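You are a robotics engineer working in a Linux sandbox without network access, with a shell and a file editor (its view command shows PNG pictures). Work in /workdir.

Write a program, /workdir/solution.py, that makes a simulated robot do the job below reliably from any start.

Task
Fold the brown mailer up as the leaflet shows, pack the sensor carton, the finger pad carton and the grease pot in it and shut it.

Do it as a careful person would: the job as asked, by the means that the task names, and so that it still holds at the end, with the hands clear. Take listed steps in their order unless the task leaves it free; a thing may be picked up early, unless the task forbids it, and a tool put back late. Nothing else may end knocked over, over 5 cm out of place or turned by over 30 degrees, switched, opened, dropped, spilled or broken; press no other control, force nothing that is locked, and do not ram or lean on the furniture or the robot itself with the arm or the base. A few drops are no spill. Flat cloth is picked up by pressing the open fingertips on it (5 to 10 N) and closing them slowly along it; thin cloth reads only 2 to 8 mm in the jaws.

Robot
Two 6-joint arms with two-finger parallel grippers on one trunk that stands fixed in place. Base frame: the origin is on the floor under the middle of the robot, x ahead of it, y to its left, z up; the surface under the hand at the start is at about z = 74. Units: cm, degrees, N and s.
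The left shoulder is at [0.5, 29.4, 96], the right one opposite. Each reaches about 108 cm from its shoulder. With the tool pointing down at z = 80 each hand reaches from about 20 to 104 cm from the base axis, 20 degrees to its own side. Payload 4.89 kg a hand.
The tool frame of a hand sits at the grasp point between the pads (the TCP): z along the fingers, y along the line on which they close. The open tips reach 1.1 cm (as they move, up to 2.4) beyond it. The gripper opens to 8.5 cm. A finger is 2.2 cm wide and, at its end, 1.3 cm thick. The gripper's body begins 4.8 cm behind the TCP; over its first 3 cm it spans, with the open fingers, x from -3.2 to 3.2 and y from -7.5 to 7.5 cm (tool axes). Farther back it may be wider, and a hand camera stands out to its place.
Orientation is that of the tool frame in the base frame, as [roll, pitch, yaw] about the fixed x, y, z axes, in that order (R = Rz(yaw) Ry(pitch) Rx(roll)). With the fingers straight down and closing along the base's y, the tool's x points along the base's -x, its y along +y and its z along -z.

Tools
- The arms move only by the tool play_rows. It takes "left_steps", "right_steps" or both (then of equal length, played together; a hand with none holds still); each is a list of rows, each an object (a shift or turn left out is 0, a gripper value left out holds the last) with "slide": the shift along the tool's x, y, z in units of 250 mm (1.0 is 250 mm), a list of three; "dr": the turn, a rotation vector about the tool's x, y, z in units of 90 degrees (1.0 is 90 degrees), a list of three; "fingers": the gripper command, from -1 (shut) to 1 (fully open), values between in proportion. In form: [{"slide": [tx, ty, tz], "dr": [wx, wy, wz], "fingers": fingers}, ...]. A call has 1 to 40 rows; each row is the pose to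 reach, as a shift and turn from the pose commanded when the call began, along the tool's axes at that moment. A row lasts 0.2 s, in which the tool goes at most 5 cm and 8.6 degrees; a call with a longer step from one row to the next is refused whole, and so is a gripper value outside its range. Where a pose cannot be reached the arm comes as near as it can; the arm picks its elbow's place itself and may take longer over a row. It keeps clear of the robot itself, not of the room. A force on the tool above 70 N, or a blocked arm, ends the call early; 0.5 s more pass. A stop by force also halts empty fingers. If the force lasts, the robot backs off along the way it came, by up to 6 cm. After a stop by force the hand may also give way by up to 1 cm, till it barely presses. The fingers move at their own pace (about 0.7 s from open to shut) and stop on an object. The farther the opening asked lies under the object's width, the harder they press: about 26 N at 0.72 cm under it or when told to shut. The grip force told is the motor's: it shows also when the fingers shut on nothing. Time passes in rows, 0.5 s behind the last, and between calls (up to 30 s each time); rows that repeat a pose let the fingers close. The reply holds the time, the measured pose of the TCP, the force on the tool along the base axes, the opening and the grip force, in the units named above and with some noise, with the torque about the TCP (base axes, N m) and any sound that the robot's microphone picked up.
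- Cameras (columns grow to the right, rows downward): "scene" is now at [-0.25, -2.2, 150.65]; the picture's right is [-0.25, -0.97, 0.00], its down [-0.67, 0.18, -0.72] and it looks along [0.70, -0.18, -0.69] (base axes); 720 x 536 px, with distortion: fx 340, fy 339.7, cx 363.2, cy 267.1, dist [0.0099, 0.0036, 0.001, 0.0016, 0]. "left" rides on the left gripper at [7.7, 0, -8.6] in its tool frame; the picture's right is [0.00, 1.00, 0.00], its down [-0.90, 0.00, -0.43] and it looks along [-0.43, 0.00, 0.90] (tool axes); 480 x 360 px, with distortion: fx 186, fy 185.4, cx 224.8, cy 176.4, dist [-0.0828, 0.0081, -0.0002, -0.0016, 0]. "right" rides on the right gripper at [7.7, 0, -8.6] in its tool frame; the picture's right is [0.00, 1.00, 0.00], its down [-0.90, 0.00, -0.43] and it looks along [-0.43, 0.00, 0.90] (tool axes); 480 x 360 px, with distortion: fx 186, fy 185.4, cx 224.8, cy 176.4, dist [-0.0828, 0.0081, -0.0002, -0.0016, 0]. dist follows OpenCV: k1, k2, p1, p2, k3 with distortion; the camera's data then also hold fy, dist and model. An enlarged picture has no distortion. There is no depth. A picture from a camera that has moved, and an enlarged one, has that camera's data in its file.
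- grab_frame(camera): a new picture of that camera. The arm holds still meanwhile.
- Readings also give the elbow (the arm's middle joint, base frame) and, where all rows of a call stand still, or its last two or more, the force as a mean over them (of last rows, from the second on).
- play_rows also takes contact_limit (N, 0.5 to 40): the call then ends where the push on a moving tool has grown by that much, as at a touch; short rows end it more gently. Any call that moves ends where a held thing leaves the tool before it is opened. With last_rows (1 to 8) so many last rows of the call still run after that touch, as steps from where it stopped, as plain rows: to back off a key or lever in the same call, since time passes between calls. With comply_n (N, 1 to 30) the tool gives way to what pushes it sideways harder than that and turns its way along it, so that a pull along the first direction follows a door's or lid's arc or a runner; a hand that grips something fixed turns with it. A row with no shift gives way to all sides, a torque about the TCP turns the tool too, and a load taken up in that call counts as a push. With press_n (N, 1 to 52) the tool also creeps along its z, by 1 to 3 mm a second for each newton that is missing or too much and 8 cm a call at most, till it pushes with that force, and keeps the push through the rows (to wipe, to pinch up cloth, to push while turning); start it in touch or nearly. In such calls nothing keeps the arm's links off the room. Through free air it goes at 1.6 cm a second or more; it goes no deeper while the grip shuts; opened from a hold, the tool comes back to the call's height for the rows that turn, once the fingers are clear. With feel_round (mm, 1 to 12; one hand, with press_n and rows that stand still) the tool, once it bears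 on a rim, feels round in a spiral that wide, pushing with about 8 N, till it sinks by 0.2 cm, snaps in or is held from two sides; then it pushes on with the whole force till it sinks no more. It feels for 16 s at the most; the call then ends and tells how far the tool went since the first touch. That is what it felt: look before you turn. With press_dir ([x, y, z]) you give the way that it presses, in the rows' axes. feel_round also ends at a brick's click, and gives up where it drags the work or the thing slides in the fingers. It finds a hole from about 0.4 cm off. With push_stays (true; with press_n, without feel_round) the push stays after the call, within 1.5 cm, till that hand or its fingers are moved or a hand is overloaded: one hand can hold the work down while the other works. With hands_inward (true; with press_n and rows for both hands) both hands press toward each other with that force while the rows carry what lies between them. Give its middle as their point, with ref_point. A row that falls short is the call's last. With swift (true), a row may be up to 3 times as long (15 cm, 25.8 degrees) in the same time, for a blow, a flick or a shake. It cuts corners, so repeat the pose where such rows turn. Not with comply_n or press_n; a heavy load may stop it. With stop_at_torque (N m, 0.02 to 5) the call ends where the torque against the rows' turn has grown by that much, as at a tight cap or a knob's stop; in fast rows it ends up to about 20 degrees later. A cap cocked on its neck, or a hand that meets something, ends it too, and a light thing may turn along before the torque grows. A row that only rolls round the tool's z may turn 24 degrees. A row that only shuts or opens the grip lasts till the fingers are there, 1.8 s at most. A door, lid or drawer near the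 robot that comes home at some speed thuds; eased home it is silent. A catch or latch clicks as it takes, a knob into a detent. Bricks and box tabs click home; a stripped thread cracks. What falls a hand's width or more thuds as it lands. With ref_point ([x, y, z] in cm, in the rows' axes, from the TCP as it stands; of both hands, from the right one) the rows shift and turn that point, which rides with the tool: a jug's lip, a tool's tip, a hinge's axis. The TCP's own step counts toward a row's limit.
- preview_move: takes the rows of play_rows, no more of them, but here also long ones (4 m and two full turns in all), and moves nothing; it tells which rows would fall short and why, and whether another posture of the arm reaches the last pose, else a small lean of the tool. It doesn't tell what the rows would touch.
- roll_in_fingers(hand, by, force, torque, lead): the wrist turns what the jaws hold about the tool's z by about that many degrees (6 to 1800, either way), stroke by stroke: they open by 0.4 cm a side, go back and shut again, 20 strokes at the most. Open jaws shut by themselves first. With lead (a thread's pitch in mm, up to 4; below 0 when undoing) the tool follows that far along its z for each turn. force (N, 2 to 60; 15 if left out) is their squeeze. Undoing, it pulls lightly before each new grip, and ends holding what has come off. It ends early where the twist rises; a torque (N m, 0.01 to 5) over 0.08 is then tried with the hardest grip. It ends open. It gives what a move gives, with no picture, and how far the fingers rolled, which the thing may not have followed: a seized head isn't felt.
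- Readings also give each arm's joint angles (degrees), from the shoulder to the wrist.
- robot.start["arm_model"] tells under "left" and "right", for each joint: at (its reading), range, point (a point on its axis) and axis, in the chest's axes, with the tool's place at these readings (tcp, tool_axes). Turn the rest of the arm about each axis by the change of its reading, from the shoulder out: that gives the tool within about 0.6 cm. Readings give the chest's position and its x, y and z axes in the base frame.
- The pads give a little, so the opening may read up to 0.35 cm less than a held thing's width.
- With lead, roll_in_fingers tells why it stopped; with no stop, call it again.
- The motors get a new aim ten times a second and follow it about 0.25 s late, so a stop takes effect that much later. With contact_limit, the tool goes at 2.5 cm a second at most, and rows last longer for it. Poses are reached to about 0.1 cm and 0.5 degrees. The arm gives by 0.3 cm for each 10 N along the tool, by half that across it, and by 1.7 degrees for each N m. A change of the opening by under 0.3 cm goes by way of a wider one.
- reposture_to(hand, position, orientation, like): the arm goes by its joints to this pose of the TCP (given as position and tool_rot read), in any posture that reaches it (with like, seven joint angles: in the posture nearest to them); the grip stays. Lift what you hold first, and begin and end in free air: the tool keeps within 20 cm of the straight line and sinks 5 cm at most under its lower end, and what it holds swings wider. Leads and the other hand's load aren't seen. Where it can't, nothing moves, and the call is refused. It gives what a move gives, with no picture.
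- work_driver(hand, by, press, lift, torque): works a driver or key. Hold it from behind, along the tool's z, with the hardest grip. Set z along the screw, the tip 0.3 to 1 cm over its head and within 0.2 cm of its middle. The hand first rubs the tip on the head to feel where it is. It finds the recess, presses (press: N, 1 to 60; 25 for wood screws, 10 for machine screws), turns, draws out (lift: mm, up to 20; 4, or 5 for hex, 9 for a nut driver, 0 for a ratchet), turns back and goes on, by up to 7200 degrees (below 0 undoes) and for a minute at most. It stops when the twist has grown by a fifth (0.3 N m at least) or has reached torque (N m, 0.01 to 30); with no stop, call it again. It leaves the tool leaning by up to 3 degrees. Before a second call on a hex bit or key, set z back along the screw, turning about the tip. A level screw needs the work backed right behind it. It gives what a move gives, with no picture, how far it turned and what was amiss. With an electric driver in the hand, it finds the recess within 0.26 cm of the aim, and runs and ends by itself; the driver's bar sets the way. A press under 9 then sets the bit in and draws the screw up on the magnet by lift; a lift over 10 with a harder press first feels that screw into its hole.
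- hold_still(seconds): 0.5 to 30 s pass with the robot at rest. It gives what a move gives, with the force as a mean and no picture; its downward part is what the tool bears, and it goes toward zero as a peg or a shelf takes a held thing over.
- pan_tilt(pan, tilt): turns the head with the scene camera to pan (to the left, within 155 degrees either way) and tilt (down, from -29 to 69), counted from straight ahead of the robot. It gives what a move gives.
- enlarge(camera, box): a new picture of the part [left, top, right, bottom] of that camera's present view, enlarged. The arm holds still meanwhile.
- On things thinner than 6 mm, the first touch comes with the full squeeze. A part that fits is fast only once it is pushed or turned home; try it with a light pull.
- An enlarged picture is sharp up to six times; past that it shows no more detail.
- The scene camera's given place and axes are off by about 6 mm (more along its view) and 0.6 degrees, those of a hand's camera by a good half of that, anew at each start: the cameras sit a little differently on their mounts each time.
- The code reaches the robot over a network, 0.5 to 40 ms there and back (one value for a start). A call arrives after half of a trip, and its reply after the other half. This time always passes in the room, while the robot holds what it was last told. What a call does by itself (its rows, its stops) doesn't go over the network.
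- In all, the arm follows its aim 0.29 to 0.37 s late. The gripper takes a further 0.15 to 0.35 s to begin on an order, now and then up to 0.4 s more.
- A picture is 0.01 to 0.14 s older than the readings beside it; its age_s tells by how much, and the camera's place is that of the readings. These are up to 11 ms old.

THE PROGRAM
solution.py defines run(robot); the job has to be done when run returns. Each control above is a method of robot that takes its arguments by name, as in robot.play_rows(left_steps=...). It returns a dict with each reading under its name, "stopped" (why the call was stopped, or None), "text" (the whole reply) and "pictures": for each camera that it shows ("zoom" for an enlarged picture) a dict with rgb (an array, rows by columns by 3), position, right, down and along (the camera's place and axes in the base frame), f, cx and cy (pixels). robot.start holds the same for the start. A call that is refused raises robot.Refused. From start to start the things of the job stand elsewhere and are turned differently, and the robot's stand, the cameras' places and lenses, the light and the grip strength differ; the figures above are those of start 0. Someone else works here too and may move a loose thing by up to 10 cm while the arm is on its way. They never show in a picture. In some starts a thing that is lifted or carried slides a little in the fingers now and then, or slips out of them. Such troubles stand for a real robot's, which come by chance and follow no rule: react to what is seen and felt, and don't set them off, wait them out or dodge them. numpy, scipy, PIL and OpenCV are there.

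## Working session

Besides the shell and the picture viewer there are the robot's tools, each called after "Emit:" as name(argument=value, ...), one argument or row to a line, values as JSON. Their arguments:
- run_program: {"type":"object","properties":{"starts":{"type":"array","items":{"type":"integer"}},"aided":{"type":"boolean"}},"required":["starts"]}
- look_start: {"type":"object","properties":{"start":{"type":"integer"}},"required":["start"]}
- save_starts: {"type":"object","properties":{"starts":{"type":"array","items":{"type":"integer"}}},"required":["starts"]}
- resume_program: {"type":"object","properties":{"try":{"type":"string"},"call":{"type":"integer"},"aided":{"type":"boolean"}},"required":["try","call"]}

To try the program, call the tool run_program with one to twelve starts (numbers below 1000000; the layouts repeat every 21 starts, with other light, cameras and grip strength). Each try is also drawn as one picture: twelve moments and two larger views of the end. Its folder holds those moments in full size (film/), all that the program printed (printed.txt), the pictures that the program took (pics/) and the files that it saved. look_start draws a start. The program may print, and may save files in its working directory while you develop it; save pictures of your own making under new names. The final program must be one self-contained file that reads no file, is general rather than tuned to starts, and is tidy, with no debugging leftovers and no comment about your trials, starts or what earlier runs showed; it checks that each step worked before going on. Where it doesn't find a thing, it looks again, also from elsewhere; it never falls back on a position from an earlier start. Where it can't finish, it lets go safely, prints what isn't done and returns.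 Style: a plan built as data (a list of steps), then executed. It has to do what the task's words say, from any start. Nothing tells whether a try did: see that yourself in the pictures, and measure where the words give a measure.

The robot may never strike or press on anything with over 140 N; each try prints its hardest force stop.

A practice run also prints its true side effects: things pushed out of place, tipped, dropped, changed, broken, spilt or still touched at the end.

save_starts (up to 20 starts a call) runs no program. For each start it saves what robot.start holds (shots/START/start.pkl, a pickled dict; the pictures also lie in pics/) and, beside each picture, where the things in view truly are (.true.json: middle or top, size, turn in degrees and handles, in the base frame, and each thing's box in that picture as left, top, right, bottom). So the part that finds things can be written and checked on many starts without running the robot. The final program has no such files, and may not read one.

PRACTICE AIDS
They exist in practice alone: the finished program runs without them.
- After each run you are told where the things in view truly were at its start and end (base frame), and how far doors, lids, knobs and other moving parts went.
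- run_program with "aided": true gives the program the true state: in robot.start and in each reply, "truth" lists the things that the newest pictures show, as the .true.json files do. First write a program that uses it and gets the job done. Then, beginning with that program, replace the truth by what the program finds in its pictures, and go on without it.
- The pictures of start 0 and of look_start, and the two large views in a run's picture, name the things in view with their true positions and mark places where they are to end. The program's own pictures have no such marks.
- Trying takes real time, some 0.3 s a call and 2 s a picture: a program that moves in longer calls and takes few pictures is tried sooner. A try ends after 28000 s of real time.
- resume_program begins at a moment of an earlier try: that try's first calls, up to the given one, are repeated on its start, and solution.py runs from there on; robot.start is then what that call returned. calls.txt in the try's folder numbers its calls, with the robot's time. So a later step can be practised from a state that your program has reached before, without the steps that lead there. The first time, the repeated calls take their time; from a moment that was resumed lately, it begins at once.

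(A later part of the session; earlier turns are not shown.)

```bash
cd /workdir; cat src/b_poses.py; sed -n 1,265p src/a_geom.py
```

```text
# --------------------------------------------------------------------------------- hand poses, in the mailer's frame

BACK_WALL_AT_REST = 88.


def spoke(out, deg):
    """The direction that is turned up by an angle from a level one."""
    return np.array([out[0] * cos(deg), out[1] * cos(deg), sin(deg)])


def pushing(point, normal, R):
    """Closed fingers that touch the plane through a point from the side of its normal."""
    slant, half = (unit(normal) @ R)[:2], np.array([1.1, 1.3])
    corner = -half * np.clip(slant * 4, -1, 1)
    return tip_at(point + unit(normal) * (half @ abs(slant) + corner @ slant), R, 0., corner)


def standing(u, v, R):
    """Closed fingers with their lowest corner on the card."""
    return tip_at([u, v, CARD + 1.1 * abs(R[2, 0]) + 1.3 * abs(R[2, 1])], R)


def aside(side):
    return tip_at([side * 19, -8, 14], attitude(FRONT))


def flap_holder(side, camera=1, lean=15., out=12.8):
    """Open fingertips on a side wall that still lies flat."""
    return tip_at([side * out, 0, CARD + 1.1 * sin(lean)], attitude([side * camera, 0], lean), 7.)


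def floor_holder(side):
    """Closed fingers on the floor, between the ears of their own end."""
    return standing(side * 4.7, -1.3, attitude(FRONT, 15))


def rim_holder(side):
    """Closed fingers on the front end of a finished side wall."""
    return tip_at([side * 8.7, -3.6, 5.45], attitude([side, 0], 22), 0., (-1.1, 0))


def ridge(u, wall, lid):
    """A point of the tuck flap's crease, for the angles of back wall and lid to the table."""
    return np.array([u, 5.1, CARD / 2]) + 5.18 * spoke((0, 1), wall) + 9.97 * spoke((0, 1), lid)


def over_ridge(side, u, wall, lid, deep, lean=0., opening=0.):
    """Fingers astride the tuck flap's crease, their ends deep beyond it (or short of it, below 0)."""
    R = attitude([side, 0], lean, (0, 1))
    return tip_at(ridge(side * u, wall, lid) + R[:, 2] * deep, R, opening)


def on_tuck(side, lid, tuck, opening=0.):
    return over_ridge(side, 3., BACK_WALL_AT_REST, lid, -1.8, 90. - lid - tuck, opening)


def on_lid(side, opening=0.):
    return tip_at(ridge(side * 3., BACK_WALL_AT_REST, 90) - UP, attitude([side, 0], 20), opening)


def behind_ear(side, end, angle):
    """The finger behind an ear of the front (end -1) or back (end 1) wall, for the ear's angle.

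    It pushes low, so as not to tip the wall, but for the last ear, whose wall is propped by then.
    """
    along = np.array([side * cos(angle), -end * sin(angle), 0])
    normal = np.array([side * sin(angle), end * cos(angle), 0])
    propped = (side, end) == (LEFT, -1)
    if end < 0:
        swing = np.interp(angle, [-10, 20, 120], [-20, 10, 85])
        camera = [-side * cos(swing), -sin(swing)]
        R = attitude(camera, np.interp(angle, [55, 90, 130], [2 if propped else 18, 13, 8]), normal)
    else:
        swing = np.interp(angle, [20, 120], [10, 85])
        camera = [side * cos(swing), -sin(swing)]
        R = attitude(camera, np.interp(angle, [0, 60, 120], [42, 30, 14]), np.add(camera, [side * .6, 0]))
    height = np.interp(angle, [50, 90, 130, 155], [3.1 if propped else 2.3, 2.3, 2.3, 1.1])
    hinge = np.array([side * 8.85, end * 5.1, height])
    return pushing(hinge + along * np.interp(angle, [40, 90], [3.3, 2.6]) + normal * CARD / 2, normal, R)


def ear_sweep(side, end):
    """The finger's way round an ear's edge and on, till the ear is bent well past square."""
    sweep = [behind_ear(side, end, angle) for angle in [*range(10, 151, 10), 159]]
    if end < 0:
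        return [behind_ear(side, end, angle) for angle in range(-60, 10, 10)] + sweep
    return [sweep[0].shifted([side * du, dv, 0]) for du, dv in ((3.5, 5.7), (-1.1, 5.3), (-.2, 2.5))] + sweep


def beyond_tab(side):
    """Closed fingers by the end of a side wall that still lies flat."""
    return pushing(np.array([side * 21, 0, 2.]), (side, 0, 0), attitude([side, 0]))


def outer_pad(side, point, lean, opening):
    """Fingers that lean outward, with the lower edge of the outer pad at a point."""
    return tip_at(point + spoke((-side, 0), lean) * opening / 2, attitude(FRONT, lean, [side, 0]), opening)


def astride_wall(side, height, lean, opening, out=0.):
    """Open fingers over a side wall, the outer one against it."""
    return outer_pad(side, np.array([side * (9.37 + out), 1., height]), lean, opening)


def round_wall(side, height, opening):
    """Upright fingers on both faces of a finished side wall."""
    return tip_at([side * 8.88, 1., height], attitude(FRONT), opening)


def behind_wing(side, angle):
    along, normal = np.array([side * cos(angle), -sin(angle), 0]), np.array([side * sin(angle), cos(angle), 0])
    hinge = ridge(side * 8.27, BACK_WALL_AT_REST, 90) * (1, 1, 0) + UP * 11.6
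    return pushing(hinge + along * 3.4 + normal * CARD / 2, normal, attitude(FRONT, 60, [side, 0]))


def behind_lid(side, lid, down, lean, opening):
    """Open fingers, the far one with its end on the outside of the lid, some way down from the tuck flap."""
    point = (ridge(side, BACK_WALL_AT_REST, lid) - down * spoke((0, 1), max(lid, 90 + lean))
             + CARD / 2 * spoke((0, 1), lid - 90))
    return tip_at(point - spoke((0, 1), lean) * opening / 2, attitude([side, 0], lean, FRONT), opening)


def across_corner(side, lid, tuck, down_lid, down_tuck):
    """One finger's end on the outside of the lid and the other's on the outside of the tuck flap."""
    corner = ridge(side, BACK_WALL_AT_REST, lid)
    far = corner - down_lid * spoke((0, 1), lid) + CARD / 2 * spoke((0, 1), lid - 90)
    near = corner + down_tuck * spoke((0, 1), lid + tuck) + CARD / 2 * spoke((0, 1), lid + tuck - 90)
    R = attitude([side, 0], heading((far - near)[1:]), FRONT)
    return tip_at((far + near) / 2, R, float(np.linalg.norm(far - near)))

"""Folds the brown mailer, packs the two cartons and the grease pot in it and shuts it.

Lengths are in cm, angles in degrees and forces in N. The mailer's frame has its origin on the table under the middle
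of the mailer's floor, u along the long walls and v toward the lid. A side is 1 (right) or -1 (left); it names a hand
and, once the mailer faces the robot, the end of the mailer that this hand works on.
"""
import itertools
import math
import re
from collections import namedtuple

import cv2
import numpy as np
from scipy import ndimage
from scipy.spatial import KDTree
from scipy.spatial.transform import Rotation


class Trouble(Exception):
    """A move or a step did not do what it should."""


# ---------------------------------------------------------------------------------------------------------- geometry

UP = np.array([0., 0., 1.])
FRONT = (0, -1)
RIGHT, LEFT = 1, -1
NAMES = {RIGHT: 'right', LEFT: 'left'}
TABLE_HEIGHT = 74.


def sin(deg):
    return np.sin(np.radians(deg))


def cos(deg):
    return np.cos(np.radians(deg))


def heading(vector):
    return math.degrees(math.atan2(vector[1], vector[0]))


def wrap(deg, period=360):
    return (deg + period / 2) % period - period / 2


def unit(vector):
    return np.asarray(vector, float) / np.linalg.norm(vector)


def turn(axis, deg):
    """The rotation matrix about an axis."""
    return cv2.Rodrigues(unit(axis) * math.radians(deg))[0]


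def rotation_between(a, b):
    """The rotation vector, along the axes a, that turns them into the axes b."""
    return Rotation.from_matrix(a.T @ b).as_rotvec(degrees=True)


class Frame(namedtuple('Frame', 'x y z yaw')):
    """An upright frame, given in the robot's base frame."""

    @property
    def origin(self):
        return np.array(self[:3])

    @property
    def axes(self):
        return turn(UP, self.yaw)

    def point(self, local):
        return self.origin + np.asarray(local) @ self.axes.T

    def local(self, point):
        return (np.asarray(point) - self.origin) @ self.axes

    def place(self, pose):
        return Pose(self.point(pose.p), self.axes @ pose.R, pose.opening)


def tip_length(opening):
    """How far the finger ends reach beyond the grasp point."""
    return math.sqrt(5.715 ** 2 - (opening / 2 - .6) ** 2) - 3.283


class Pose(namedtuple('Pose', 'p R opening')):
    """A hand's grasp point, its tool axes and the opening of its fingers."""

    @property
    def tip(self):
        return self.p + self.R[:, 2] * tip_length(self.opening)

    def shifted(self, shift):
        return self._replace(p=self.p + shift)

    def raised(self, height):
        return self.shifted(UP * max(0., height - self.tip[2]))

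    def backed(self, distance):
        return self.shifted(-self.R[:, 2] * distance)

    def toward(self, other, part):
        rotation = Rotation.from_rotvec(rotation_between(self.R, other.R) * part, degrees=True).as_matrix()
        return Pose(self.p + (other.p - self.p) * part, self.R @ rotation, other.opening)


def attitude(camera, lean=0., toward=None):
    """Tool axes with the fingers down and the camera on a given side; the wrist then leans toward a direction."""
    x = unit([*camera[:2], 0])
    upright = np.column_stack([x, np.cross(x, UP), -UP])
    return turn(np.cross(UP, x if toward is None else [*toward[:2], 0]), lean) @ upright


def tip_at(point, R, opening=0., offset=(0, 0)):
    """The pose whose finger ends, or a spot beside their middle, are at a point."""
    return Pose(np.asarray(point, float) - R @ [*offset, tip_length(opening)], R, opening)


# ------------------------------------------------------------------------------------------------- the things' shapes

CARD = .15
Panel = namedtuple('Panel', 'parent crease axis outline')


def cut_blank():
    """The mailer's panels, each with a point and the axis of its crease and its outline on the flat blank."""
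    def whole(half):
        return half + [(-u, v) for u, v in half[::-1]]

    ear = [(8.85, 5.3), (13.15, 5.3), (13.55, 5.75), (13.55, 8.5), (11.05, 10.), (8.85, 10.15)]
    wing = [(8.27, 10.6), (9.5, 11.), (10.5, 11.85), (11.9, 13.6), (12.7, 15.), (12.7, 18.45), (8.27, 20.)]
    panels = {
        'floor': Panel(None, None, None, whole([(9.08, -5.1), (9.08, 5.1)])),
        'front wall': Panel('floor', (0, -5.1), (-1, 0),
                            whole([(8.85, -5.1), (8.85, -10.3), (1.1, -10.3), (.6, -9.4)])),
        'back wall': Panel('floor', (0, 5.1), (1, 0), whole([(8.85, 5.1), (8.85, 10.28)])),
        'lid': Panel('back wall', (0, 10.28), (1, 0), whole([(8.27, 10.28), (8.27, 20.25)])),
        'tuck flap': Panel('lid', (0, 20.25), (1, 0),
                           whole([(7.9, 20.25), (7.9, 22.9), (7.6, 24.), (6.8, 24.8), (5.7, 25.1)])),
    }
    for side, end in NAMES.items():
        for name, parent, outline in (
                ('front ear', 'front wall', [(u, -v) for u, v in ear]),
                ('back ear', 'back wall', ear),
                ('lid wing', 'lid', wing),
                ('outer wall', 'floor', [(9.08, -5.22), (14.28, -5.22), (14.28, 5.22), (9.08, 5.22)]),
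                ('wall top', f'{end} outer wall', [(14.28, -4.95), (14.76, -4.95), (14.76, 4.95), (14.28, 4.95)]),
                ('inner wall', f'{end} wall top', [(14.76, -4.95), (19.85, -4.63), (19.85, 4.63), (14.76, 4.95)])):
            mirrored = [(side * u, v) for u, v in outline]
            panels[f'{end} {name}'] = Panel(parent, mirrored[0], (0, -side), mirrored)
    return panels


def dotted(corners, spacing=.5):
    """Points all round a polygon."""
    corners = np.asarray(corners, float)
    return np.vstack([np.linspace(a, b, 1 + int(np.linalg.norm(b - a) / spacing), endpoint=False)
                      for a, b in zip(corners, np.roll(corners, -1, 0))])


PANELS = cut_blank()
OUTLINES = {name: dotted([(u, v, CARD / 2) for u, v in panel.outline]) for name, panel in PANELS.items()}
BLANK = np.vstack(list(OUTLINES.values()))[::4]


def mailer_faces(folds):
    """The outlines of the mailer's panels in its own frame, for the angles of its creases."""
    placed = {'floor': (np.eye(3), np.zeros(3))}
    for name, panel in PANELS.items():
        if panel.parent:
            R, shift = placed[panel.parent]
            crease, fold = np.array([*panel.crease, CARD / 2]), turn([*panel.axis, 0], folds.get(name, 0.))
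            placed[name] = (R @ fold, R @ (crease - fold @ crease) + shift)
    return [OUTLINES[name] @ R.T + shift for name, (R, shift) in placed.items()]


class Item(namedtuple('Item', 'name colour width length height round')):
    """A thing to pack; its frame lies under its middle, with the first axis across its width."""

    def faces(self):
        if self.round:
            plan = [(cos(a), sin(a)) for a in range(0, 360, 20)]
        else:
            plan = [(1, 1), (-1, 1), (-1, -1), (1, -1)]
        foot = np.array([(x * self.width / 2, y * self.length / 2, 0.) for x, y in plan])
        top = foot + UP * self.height
        walls = zip(foot, np.roll(foot, 1, 0), np.roll(top, 1, 0), top)
        return [dotted(face, .3) for face in (top, *walls)]


SENSOR = Item('sensor carton', 'blue', 4., 6., 2.2, False)
FINGER_PADS = Item('finger pad carton', 'yellow', 3.6, 5.4, 2., False)
POT = Item('grease pot', 'red', 4., 4., 2.4, True)
ITEMS = (SENSOR, FINGER_PADS, POT)


# ------------------------------------------------------------------------------------------------- the robot's shape

Posture = namedtuple('Posture', 'spare room roll links')


def arm_base(side):
    return np.array([6., -42. * side, 96.])


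def home(side):
    """A pose out of the way, from which the hand's camera looks over the table."""
    return tip_at([48, -50 * side, TABLE_HEIGHT + 28], attitude((-1, 0), 15))


def posture(side, pose):
    """An arm at a pose: how much farther it could stretch and fold, its wrist's roll, and its links."""
    base, along = arm_base(side), pose.R[:, 2]
    wrist = pose.p - 24.2 * along
    out = wrist - base
    pan = heading(out) - side * math.degrees(math.asin(min(1., 13.4 / math.hypot(*out[:2]))))
    ahead, left = np.array([cos(pan), sin(pan), 0.]), np.array([-sin(pan), cos(pan), 0.])
    outward, last = -side * left, unit(np.cross(along, left))
    bend = wrist - 10 * last
    forearm = bend + 12.7 * outward
    x, z = (forearm - base) @ ahead, forearm[2] - base[2]
    span = math.hypot(x, z)
    lift = math.atan2(z, x) + math.acos(np.clip((42.5 ** 2 + span ** 2 - 39.2 ** 2) / (85 * span), -1, 1))
    elbow = base + 42.5 * (ahead * math.cos(lift) + UP * math.sin(lift)) - .7 * outward
    roll = math.degrees(math.atan2(np.cross(last, pose.R[:, 0]) @ along, -last @ pose.R[:, 0]))
    links = [(base - 13.8 * outward, elbow - 13.1 * outward, 5.8), (elbow - 13.1 * outward, elbow, 5.8),
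             (elbow, forearm, 4.4), (forearm + 2 * outward, bend, 4.4), (bend - 2.5 * last, wrist, 4.4),
             (wrist - 2.5 * along, pose.p - 11 * along, 4.3)]
    return Posture(81.7 - span, min(span - 16.5, math.hypot(*out[:2]) - 18), roll, links)


def hand_balls(pose):
    """Balls (x, y, z, radius) that fill a gripper and its camera."""
    tip, half = tip_length(pose.opening), pose.opening / 2
    balls = [(0, 0, -8.5, 3.9), (0, 0, -5.5, 2.2), (7.7, 0, -9.3, 2.4), (5, 0, -11, 1.6), (-4.2, 0, -7.8, 2),
             (-4.2, 0, -10, 2)]
    for s in (1, -1):
        balls += [(7.7, s, -9.3, 2.2), (0, s * (half + .5), tip - 1, 1.2), (0, s * (half + .6), tip - 2.8, 1.3),
                  (0, s * (half + 1.6), tip - 5, 1.7), (0, s * 5.9, -3, 1.7), (0, s * 5.9, -5.3, 1.7),
                  (0, s * 5.6, -7.3, 1.7), (0, s * (half / 2 + 1), -4, 2)]
    balls = np.array(balls, float)
    return np.column_stack([pose.p + balls[:, :3] @ pose.R.T, balls[:, 3]])


def arm_balls(side, pose):
    """Balls that fill a whole arm."""
    chains = [np.linspace([*a, radius], [*b, radius], 2 + int(np.linalg.norm(b - a) / 3.5))
              for a, b, radius in posture(side, pose).links]
    return np.vstack([*chains, hand_balls(pose)])


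def gap(balls, others):
    distances = np.linalg.norm(balls[:, None, :3] - others[None, :, :3], axis=2)
    return (distances - balls[:, None, 3] - others[None, :, 3]).min()


def reachable(side, poses, spare=1.):
    """Whether an arm can pass through the poses without its wrist meeting a stop."""
    postures = [posture(side, pose) for pose in poses]
    rolls = np.array([each.roll for each in postures])
    return (min(min(each.spare, each.room) for each in postures) >= spare
            and abs(rolls).max() <= 175 - 3 * min(spare, 2) and (abs(np.diff(rolls)) < 120).all())
```

```bash
cd /workdir; ./sec 050_start179 4 5 160; echo; ./sec 050_start170 17 99 160; echo; ./sec 050_start185 17 99 200; echo; ./sec 050_start171 5 6 160
```

```text
#99 JUMP mailer leaflet [86.2, 53.1, 87.3] [88.2, 53.1, 87.3] [73. 37. 78.] [44. 9. 90.]|103 held 1.00 0.24 rF[2 -4 43]| feel 0.01/0 -0.02/1 0.05/-0 0.05/-0| bite 10.4|110 42 -0.17 8.7 lF[-2 8 5] TF=42|113 50 lF[0 4 1] L=5|118 pinched lF[0 -2 1] lo0.17 L=-0 TF=89|122 pinched lF[3 1 1] lo0.19 BW=53 L=55 TF=-18|124 over L=94 TF=-56|132 found 0.79 100 -36 rF[0 -0 0] lF[1 -1 -2] e[-0.03 -0.04 0.1]| ex back wall 40 1.2/3.9|TROUBLE the back wall is not seen where it should stand ['expect:1254']|132 failed|136 found 0.74 BW=34 L=54 TF=-8 e[-0.01 -0.00 0.2]|137 found 0.76 45 35 e[0.02 0.01 0.1]|144 held 0.86 0.23 rF[-1 -3 41]|147 pinched lo0.20 L=47 TF=17|151 pinched lF[-1 0 1] lo0.19 BW=45 L=66 TF=-21|153 over BW=48 L=100 TF=-58|161 found 0.79 102 -34 rF[-0 -1 -1] e[-0.02 -0.04 -0.0]| ex back wall 35 1.2/4.1|TROUBLE the back wall is not seen where it should stand ['expect:1254']|161 failed|165 found 0.74 BW=32 L=58 TF=-8 e[0.04 -0.03 0.0]|166 found 0.75 41 41 e[0.07 -0.02 0.0]|172 held 0.85 0.26 rF[3 -5 42]|175 pinched lo0.20 L=51 TF=18|179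 pinched lo0.19 BW=46 L=65 TF=-21|181 over L=100 TF=-57|189 found 0.78 101 -34 rF[-0 1 -0] e[-0.05 -0.03 0.0]| ex back wall 35 1.2/4.0|TROUBLE the back wall is not seen where it should stand ['expect:1254']|189 failed|193 found 0.74 BW=31 L=58 TF=-8 e[-0.03 -0.02 0.1]|194 found 0.76 41 41 e[0.00 -0.01 0.1]|200 held 0.84 0.27 rF[2 -5 43]|203 pinched lo0.24 L=51 TF=19|207 pinched lo0.23 BW=46 L=64 TF=-20|209 over lF[4 1 1] L=101 TF=-57|217 found 0.78 101 -33 rF[1 0 -0] lF[-0 -0 -0] e[0.00 -0.01 0.1]| ex back wall 35 1.1/3.7|TROUBLE the back wall is not seen where it should stand ['expect:1254']|217 failed|220 end BW=31 L=59 TF=-8|

304 found 0.84 -46 17 e[0.05 0.13 0.3]|308 held 1.00 0.14 rF[1 -1 23]|311 pinched lo0.21 TF=12|315 pinched lo0.19 L=4 TF=-1 e[-0.07 0.01 1.3]|320 wing over rF[0 -1 0] RLW=143 e[-0.17 -0.26 0.4]|323 pinched rF[-1 2 0] ro0.22 lo0.19 RLW=85 e[-0.22 -0.26 -0.5]|329 wing over rF[1 -0 0] LLW=148|332 pinched ro0.22 lo0.17 LLW=88|338 held 0.97 0.66 rF[-3 -0 22]|341 pinched rF[1 -1 23] lF[1 0 5] lo0.22 e[-0.16 -0.37 0.5]|343 tuck over lF[-1 -1 0] L=-44 TF=120|348 found 0.99 -26 63 89 85 L=-17 e[0.03 0.14 0.4]| ex lid -25 8.1/6.8| ex tuck flap 60 3.2/0.9| ex left lid wing 85 2.2/1.7| ex right lid wing 95 2.1/0.5|350 held 0.89 0.16|352 shutting L=30 TF=63|353 shutting L=48 RLW=88|354 shutting|355 shutting TF=68|356 shutting TF=79|357 shutting TF=97|358 shutting TF=115|359 shutting L=58|360 shutting L=66 TF=113|361 shutting L=69 TF=81|362 shutting L=74 TF=63|363 shutting L=81|364 shutting rF[0 0 20] lF[-0 1 6] L=86 TF=34|369 found 1.00 93 rF[0 -1 -0] lF[-0 0 -0] TF=48 e[0.08 -0.03 0.4]| ex lid 80 6.4/5.9|373 held 1.00 0.17 rF[0 -0 23] BW=92 L=54|374 ready L=76 TF=73|375 squared lF[-0 -3 2] FW=92 TF=94 e[0.14 0.30 -1.4]|377 off lF[0 -1 -0] L=59 TF=71|380 found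 1.00 92 rF[-0 -1 1] TF=63 e[0.11 -0.03 0.1]| ex lid 80 6.2/5.8|383 end L=54|

322 found 0.87 -48 23 e[-0.05 0.14 -0.1]|327 held 0.99 0.29 rF[-0 3 22]|330 pinched lF[-0 1 3] lo0.22 BW=86 L=-32 TF=17|334 pinched rF[1 -0 22] lF[-1 1 -1] lo0.20 L=3 TF=-1 e[-0.18 -0.01 0.9]|339 wing over rF[0 -0 -0] RLW=138 e[-0.27 -0.28 0.1]|342 pinched ro0.19 lo0.20 RLW=82|348 wing over LLW=148|351 pinched ro0.19 lo0.22 LLW=88|TROUBLE the hand does not hold the mailer down ['fold_lid_flaps:1810', 'hold_rim:1778', 'hold_down:1121', 'press:872']|356 failed rF[1 -1 4]|361 found 0.69 rF[1 0 0] L=-9 TF=21 e[-0.07 0.15 -0.1]|362 found 0.80 70 16 67 90 e[-0.06 0.16 -0.2]|364 found 0.80 70 15 e[-0.03 0.15 -0.2]|368 held 0.74 0.23 rF[-0 -1 22]|UNSAFE gap -0.8 [(-1, 52.5, 91)]|TROUBLE the arms cannot take that way ['fold_lid_flaps:1804', 'take_lid:1540', 'travel:1104', 'travel:837', 'play:796']|368 failed|372 found 0.80 rF[0 -0 -1] e[-0.06 0.15 -0.2]|373 found 0.80 70 14 67 90 e[-0.07 0.15 -0.2]|375 found 0.80 70 14 e[-0.03 0.15 -0.2]|379 held 0.80 0.21 rF[-0 -1 22]| !! left hand out of reach, approached as far as the arm can: row 13 (row 13: the arm would meet the robot's body; short by 1.5 cm and 6.0 degrees)|TROUBLE a pose was out of reach ['fold_lid_flaps:1804', 'take_lid:1540', 'travel:1104', 'travel:838']|380 failed|385 found 0.80 rF[-0 0 1] e[-0.04 0.16 -0.1]|386 found 0.80 70 15 68 90 e[-0.05 0.16 -0.1]|388 found 0.80 70 15 e[-0.03 0.16 -0.1]|392 held 0.89 0.15 rF[0 -2 21]| !! left hand out of reach, approached as far as the arm can: row 13 (row 13: the arm would meet the robot's body; short by 1.6 cm and 6.0 degrees)|TROUBLE a pose was out of reach ['fold_lid_flaps:1804', 'take_lid:1540', 'travel:1104', 'travel:838']|393 failed rF[1 -0 0]|397 end|

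111 held 0.91 0.11 lF[1 0 42] BW=90 LBE=-40 L=-36| feel -0.00/2 -0.03/2 -0.02/2| bite 12.8|117 42 -0.07 11.5 rF[3 -11 5] FW=38 e[-0.09 0.27 0.9]|#118 stop: row 6 (right hand): the force on the tool passed its limit at 70|TROUBLE stopped in row 6 (right hand): the force on the tool passed its limit at 70 N (the readings are from after the stop); the commanded pose is now the meas|118 failed rF[-1 -0 1] lF[-1 -0 4] FW=15|122 found 0.78 lF[-0 -0 -0] TF=20 e[-0.11 0.07 0.4]|123 found 0.96 13 e[-0.11 0.07 0.4]|130 held 0.90 0.20 lF[1 2 43]| feel -0.01/2 -0.01/2 -0.01/-0 0.04/0| bite 12.2|137 42 -0.33 0.8 FW=50| bite 10.8|140 42 -0.33 2.5 rF[2 -3 0]|143 50 FW=52|145 over rF[-2 -2 4] FW=161 LFE=-71 RFE=-69 e[-0.04 0.29 1.6]|149 found 0.94 82 rF[0 0 1] lF[1 1 1] LFE=-39 RFE=-38 e[-0.08 0.13 -0.1]| ex front wall 95 5.3/4.5|
```

View /workdir/runs/050_start170/film.png

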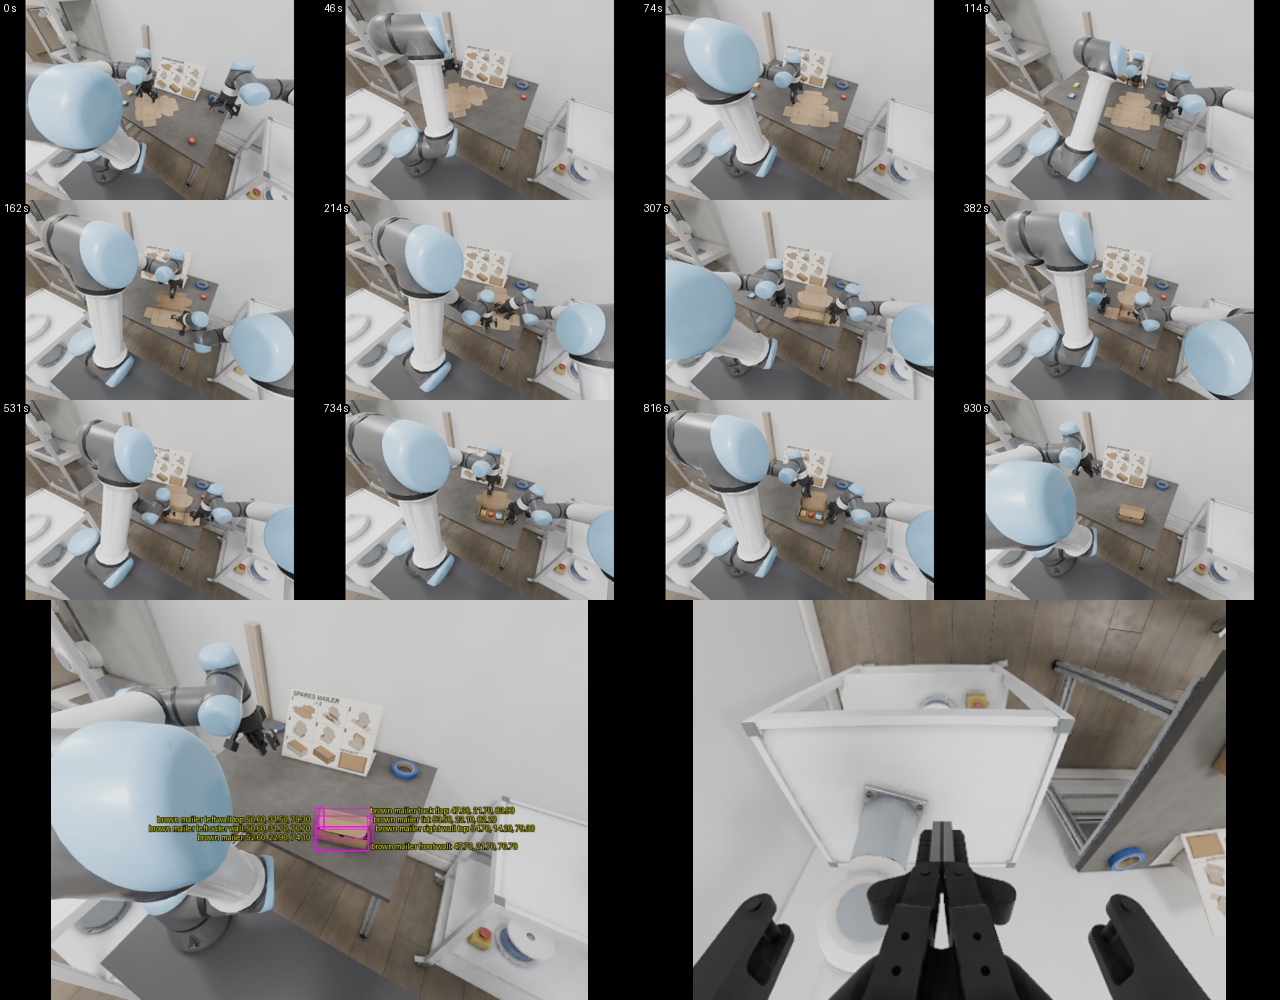

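```bash
cd /workdir; for d in runs/050_* runs/047_*; do r=$(basename $d); echo -n "$r: "; ./sec $r 18 19 160 | sed 's/shutting//g; s/ RLW=[0-9]*//g; s/ LLW=[0-9]*//g' | cut -c1-330; done
```

```text
050_start168: 390 held 0.94 0.15|392  L=30|393  L=49|394 |395  TF=72|396  TF=87|397  TF=103|398  TF=120|399  L=57|400  L=66|401  L=70 TF=100|402  L=75|403  L=83 TF=95|404  L=89 TF=90|409 found 1.00 92 lF[-0 1 -0] e[-0.13 -0.15 0.2]| ex lid 95 6.0/5.1|
050_start169: 367 held 0.87 0.54|369  L=31 TF=64|370  L=49|371 |372  rF[2 8 5] L=38 TF=78 e[-0.08 -0.09 -1.6]|373  TF=90|374  rF[1 -2 3] L=48 TF=105|375  TF=121|376  L=58|#377 stop: row 5 (right hand): the held thing left the tool; the commanded |378  L=66|379  rF[-1 1 1] L=69 TF=101|380  L=75|381  L=83 TF=95|382  L=90 TF=90|387 found 1.00 89
050_start170: 350 held 0.89 0.16|352  L=30 TF=63|353  L=48|354 |355  TF=68|356  TF=79|357  TF=97|358  TF=115|359  L=58|360  L=66 TF=113|361  L=69 TF=81|362  L=74 TF=63|363  L=81|364  rF[0 0 20] lF[-0 1 6] L=86 TF=34|369 found 1.00 93 rF[0 -1 -0] lF[-0 0 -0] TF=48 e[0.08 -0.03 0.4]| ex lid 80 6.4/5.9|
050_start171: 404 held 0.90 0.44|406  L=31|407  L=50|408 |409  TF=71|410  TF=87|411  rF[1 -2 1] TF=101|412  TF=120|413  L=59|414  L=66 TF=117|415  rF[-1 2 1] L=70 TF=101|416  L=76|417  rF[1 0 -0] L=84 TF=95|418  rF[0 0 2] L=90 TF=89|423 found 1.00 90 lF[0 0 -1] e[-0.25 0.03 0.1]| ex lid 85 6.5/4.8|
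050_start172: 372 held 0.94 0.35|374  L=30|375  L=48|376 |377  TF=76|378  rF[1 -1 1] TF=86|379  TF=106|#380 stop: row 3 (right hand): the held thing left the tool; the commanded |381  rF[-3 1 0] TF=124|382  L=58|383  rF[-1 -2 3] L=66|384  rF[-0 2 2] L=70 TF=99|385  L=75|386  L=84 TF=94|387  rF[1 -1 2] L=91 TF=89|392 found 1.00 89 lF[-1 -0 2] 
050_start173: 360 held 0.88 0.58 lF[1 0 20]|362  L=34|363  L=50|364 |365  rF[-1 -0 -0] TF=67|366  TF=82|367  TF=98|368  rF[-1 -3 1] TF=116|369  rF[-0 0 1] L=58|370  L=67 TF=112|371  L=70 TF=100|372  L=75|373  L=83 TF=95|374  L=89 TF=90|379 found 1.00 90 lF[-0 -1 -1] e[-0.22 0.06 -0.2]| ex lid 85 5.7/5.1|
050_start176: 372 held 0.89 0.34|374  L=30 TF=62|375  L=47|376 |377  TF=70|378  TF=85|379  TF=100|380  TF=118|381  L=57|382  L=66|383  rF[0 3 1] L=69 TF=100|384  L=74|385  rF[1 -0 1] L=83 TF=95|386  L=89 TF=91|391 found 1.00 89 lF[-0 0 -0] e[-0.02 0.01 -0.4]| ex lid 100 5.1/4.7|
050_start179: 
050_start180: 345 held 0.90 0.25|347  L=32 TF=62|348  L=48|349 |350  TF=69|351  TF=84|352  TF=100|353  TF=116|354  lF[2 -1 2] L=57|355  lF[-1 -2 3] L=64 TF=114|356  lF[-0 2 1] L=68 TF=100|357  L=74|358  L=82 TF=95|359  L=88 TF=91|364 found 0.95 88 rF[-0 0 0] e[0.18 -0.04 -0.3]| ex lid 90 6.1/4.7|
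050_start182: 353 held 0.97 0.21 rF[0 2 22] lF[0 -1 -1] RWT=90|355  lF[-1 1 1] L=32 TF=64|356  rF[1 0 20] L=50|357  rF[-0 -1 23]|358  TF=70|359  TF=84|360  TF=99|361  lF[-0 -2 3] TF=117|362  L=58|363  L=67|364  lF[-1 1 2] L=70 TF=100|365  L=76|366  L=85 TF=94|367  L=91 TF=89|372 found 1.00 89 rF[0 0 -0] e[-0.04 -0.02 0.1]| ex lid 90 6.2/5.4|
050_start185: 
050_start188: 381 held 1.00 0.45|383  L=31|384  L=49|385 |386 |387  TF=83|388  TF=98|389  TF=115|390  L=58|391  rF[1 -2 3] L=66 TF=112|392  rF[-1 1 2] L=69 TF=101|393  rF[1 -0 1] L=74|394  L=83 TF=95|395  L=89 TF=90|400 found 1.00 91 lF[-0 -1 0] e[-0.17 0.05 -0.1]| ex lid 85 6.3/5.1|
047_start147: 374 held 0.96 0.38|376  LOW=90 L=31 TF=63|377  rF[-1 -0 2] lF[-0 1 22] L=50|378 |379  rF[0 1 -1] TF=68|380  TF=84|381  rF[1 -2 1] TF=99|382  TF=121|383  L=59|384  L=67 TF=116|385  rF[-0 1 2] L=70 TF=100|386  L=75|387  L=83 TF=95|388  L=90 TF=90|391 ready|392 squared rF[1 -1 -1] e[-0.12 0.27 0.6]|394 off|397 found 1.00 90 lF[1 1 
047_start148: 
047_start149: 360 held 0.97 0.10|362  L=31 TF=62|363  L=49|364 |365  TF=70|366  TF=85|367  lF[1 -1 2] TF=101|368  TF=118|369  L=58|#370 stop: row 5 (left hand): the held thing left the tool; the commanded p|371  L=66|372  lF[-0 2 2] L=69 TF=100|373  lF[-1 0 -0] L=75|374  L=84 TF=94|375  L=90 TF=90|378 ready|379 squared FW=89|381 off|384 found
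047_start151: 
047_start155: 
047_start159: 328 held 1.00 0.60 rF[1 -2 23]|330  lF[0 1 1] L=36 TF=63 e[-0.12 -0.34 0.9]|331  rF[2 -4 22] lF[-3 5 8] L=45 TF=47|332  lF[-3 1 6] TF=74 e[-0.38 -0.94 5.4]|333  lF[-0 0 3] TF=95|334  rF[1 -1 23] TF=115 e[-0.52 -1.13 6.9]|#335 stop: row 4 (left hand): the held thing left the tool; the commanded p|336  TF=126|337  TF=141|#338 stop
047_start162: 379 held 0.97 0.29|381  LIW=85 LWT=94 L=33|382  L=52|383 |384  TF=66|385  TF=80|386  lF[-1 -0 23] TF=96|387  rF[0 -2 3] TF=114|388  L=60|#389 stop: row 3 (right hand): the held thing left the tool; the commanded |390  L=67|391  rF[0 1 2] L=70 TF=100|392  L=75|393  L=84 TF=94|394  L=89 TF=90|397 ready|398 squared|400 off|403 foun
047_start163: 413 held 1.00 0.47 rF[-0 -0 0]|415  L=32|416  L=50|417 |418  TF=68|419  TF=83|420  TF=102|421  TF=120|422  rF[-1 -2 3] L=59|423  L=68 TF=117|424  rF[-0 1 2] TF=99|425  L=76|426  L=84 TF=94|427  L=91 TF=89|430 ready rF[-0 -0 -1]|431 squared FW=89|433 off|436 found 0.99 86 lF[-0 0 1] e[-0.01 -0.01 -0.1]| ex lid 105 5.2/4.6|439 end
047_start164: 368 held 0.97 0.28 rF[0 -0 22]|370  L=37 TF=63|371  L=53|372  L=50|373  TF=67|374  TF=82|375  TF=100|376  TF=118|377  L=59|378  L=67|379  L=71 TF=99|380  L=77|381  L=85 TF=93|382  L=91 TF=88|385 ready|386 squared FW=89|388 off lF[-1 -0 -0]|391 found 1.00 88 rF[0 -1 -0] e[-0.02 -0.10 0.0]| ex lid 90 6.2/5.3|394 end BW=92|
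047_start165: 385 held 0.97 0.25|387  rF[-1 0 0] L=31|388  L=47|389 |390  rF[2 12 7] L=36 TF=83|TROUBLE the lid has caught on something ['shut_lid:1815', 'ease:1806']|390 failed| !! right hand out of reach, approached as far as the arm can: row 1 (row 1: the arm can't take that pose from this posture; short by 0.0 cm and 3.0 degrees)|395 foun
047_start166: 381 held 1.00 0.34 lF[-1 -2 23] TF=63|383  L=31|384  L=49|385  lF[-1 -1 21]|386  TF=68|387  TF=83|388  rF[-0 -2 1] TF=98|389  TF=116|390  L=58|#391 stop: row 4 (right hand): the held thing left the tool; the commanded |392  L=67 TF=113|393  rF[-0 1 1] L=70 TF=100|394  L=76|395  L=84 TF=94|396  L=91 TF=89|399 ready|400 squared|40
047_start167: 
```

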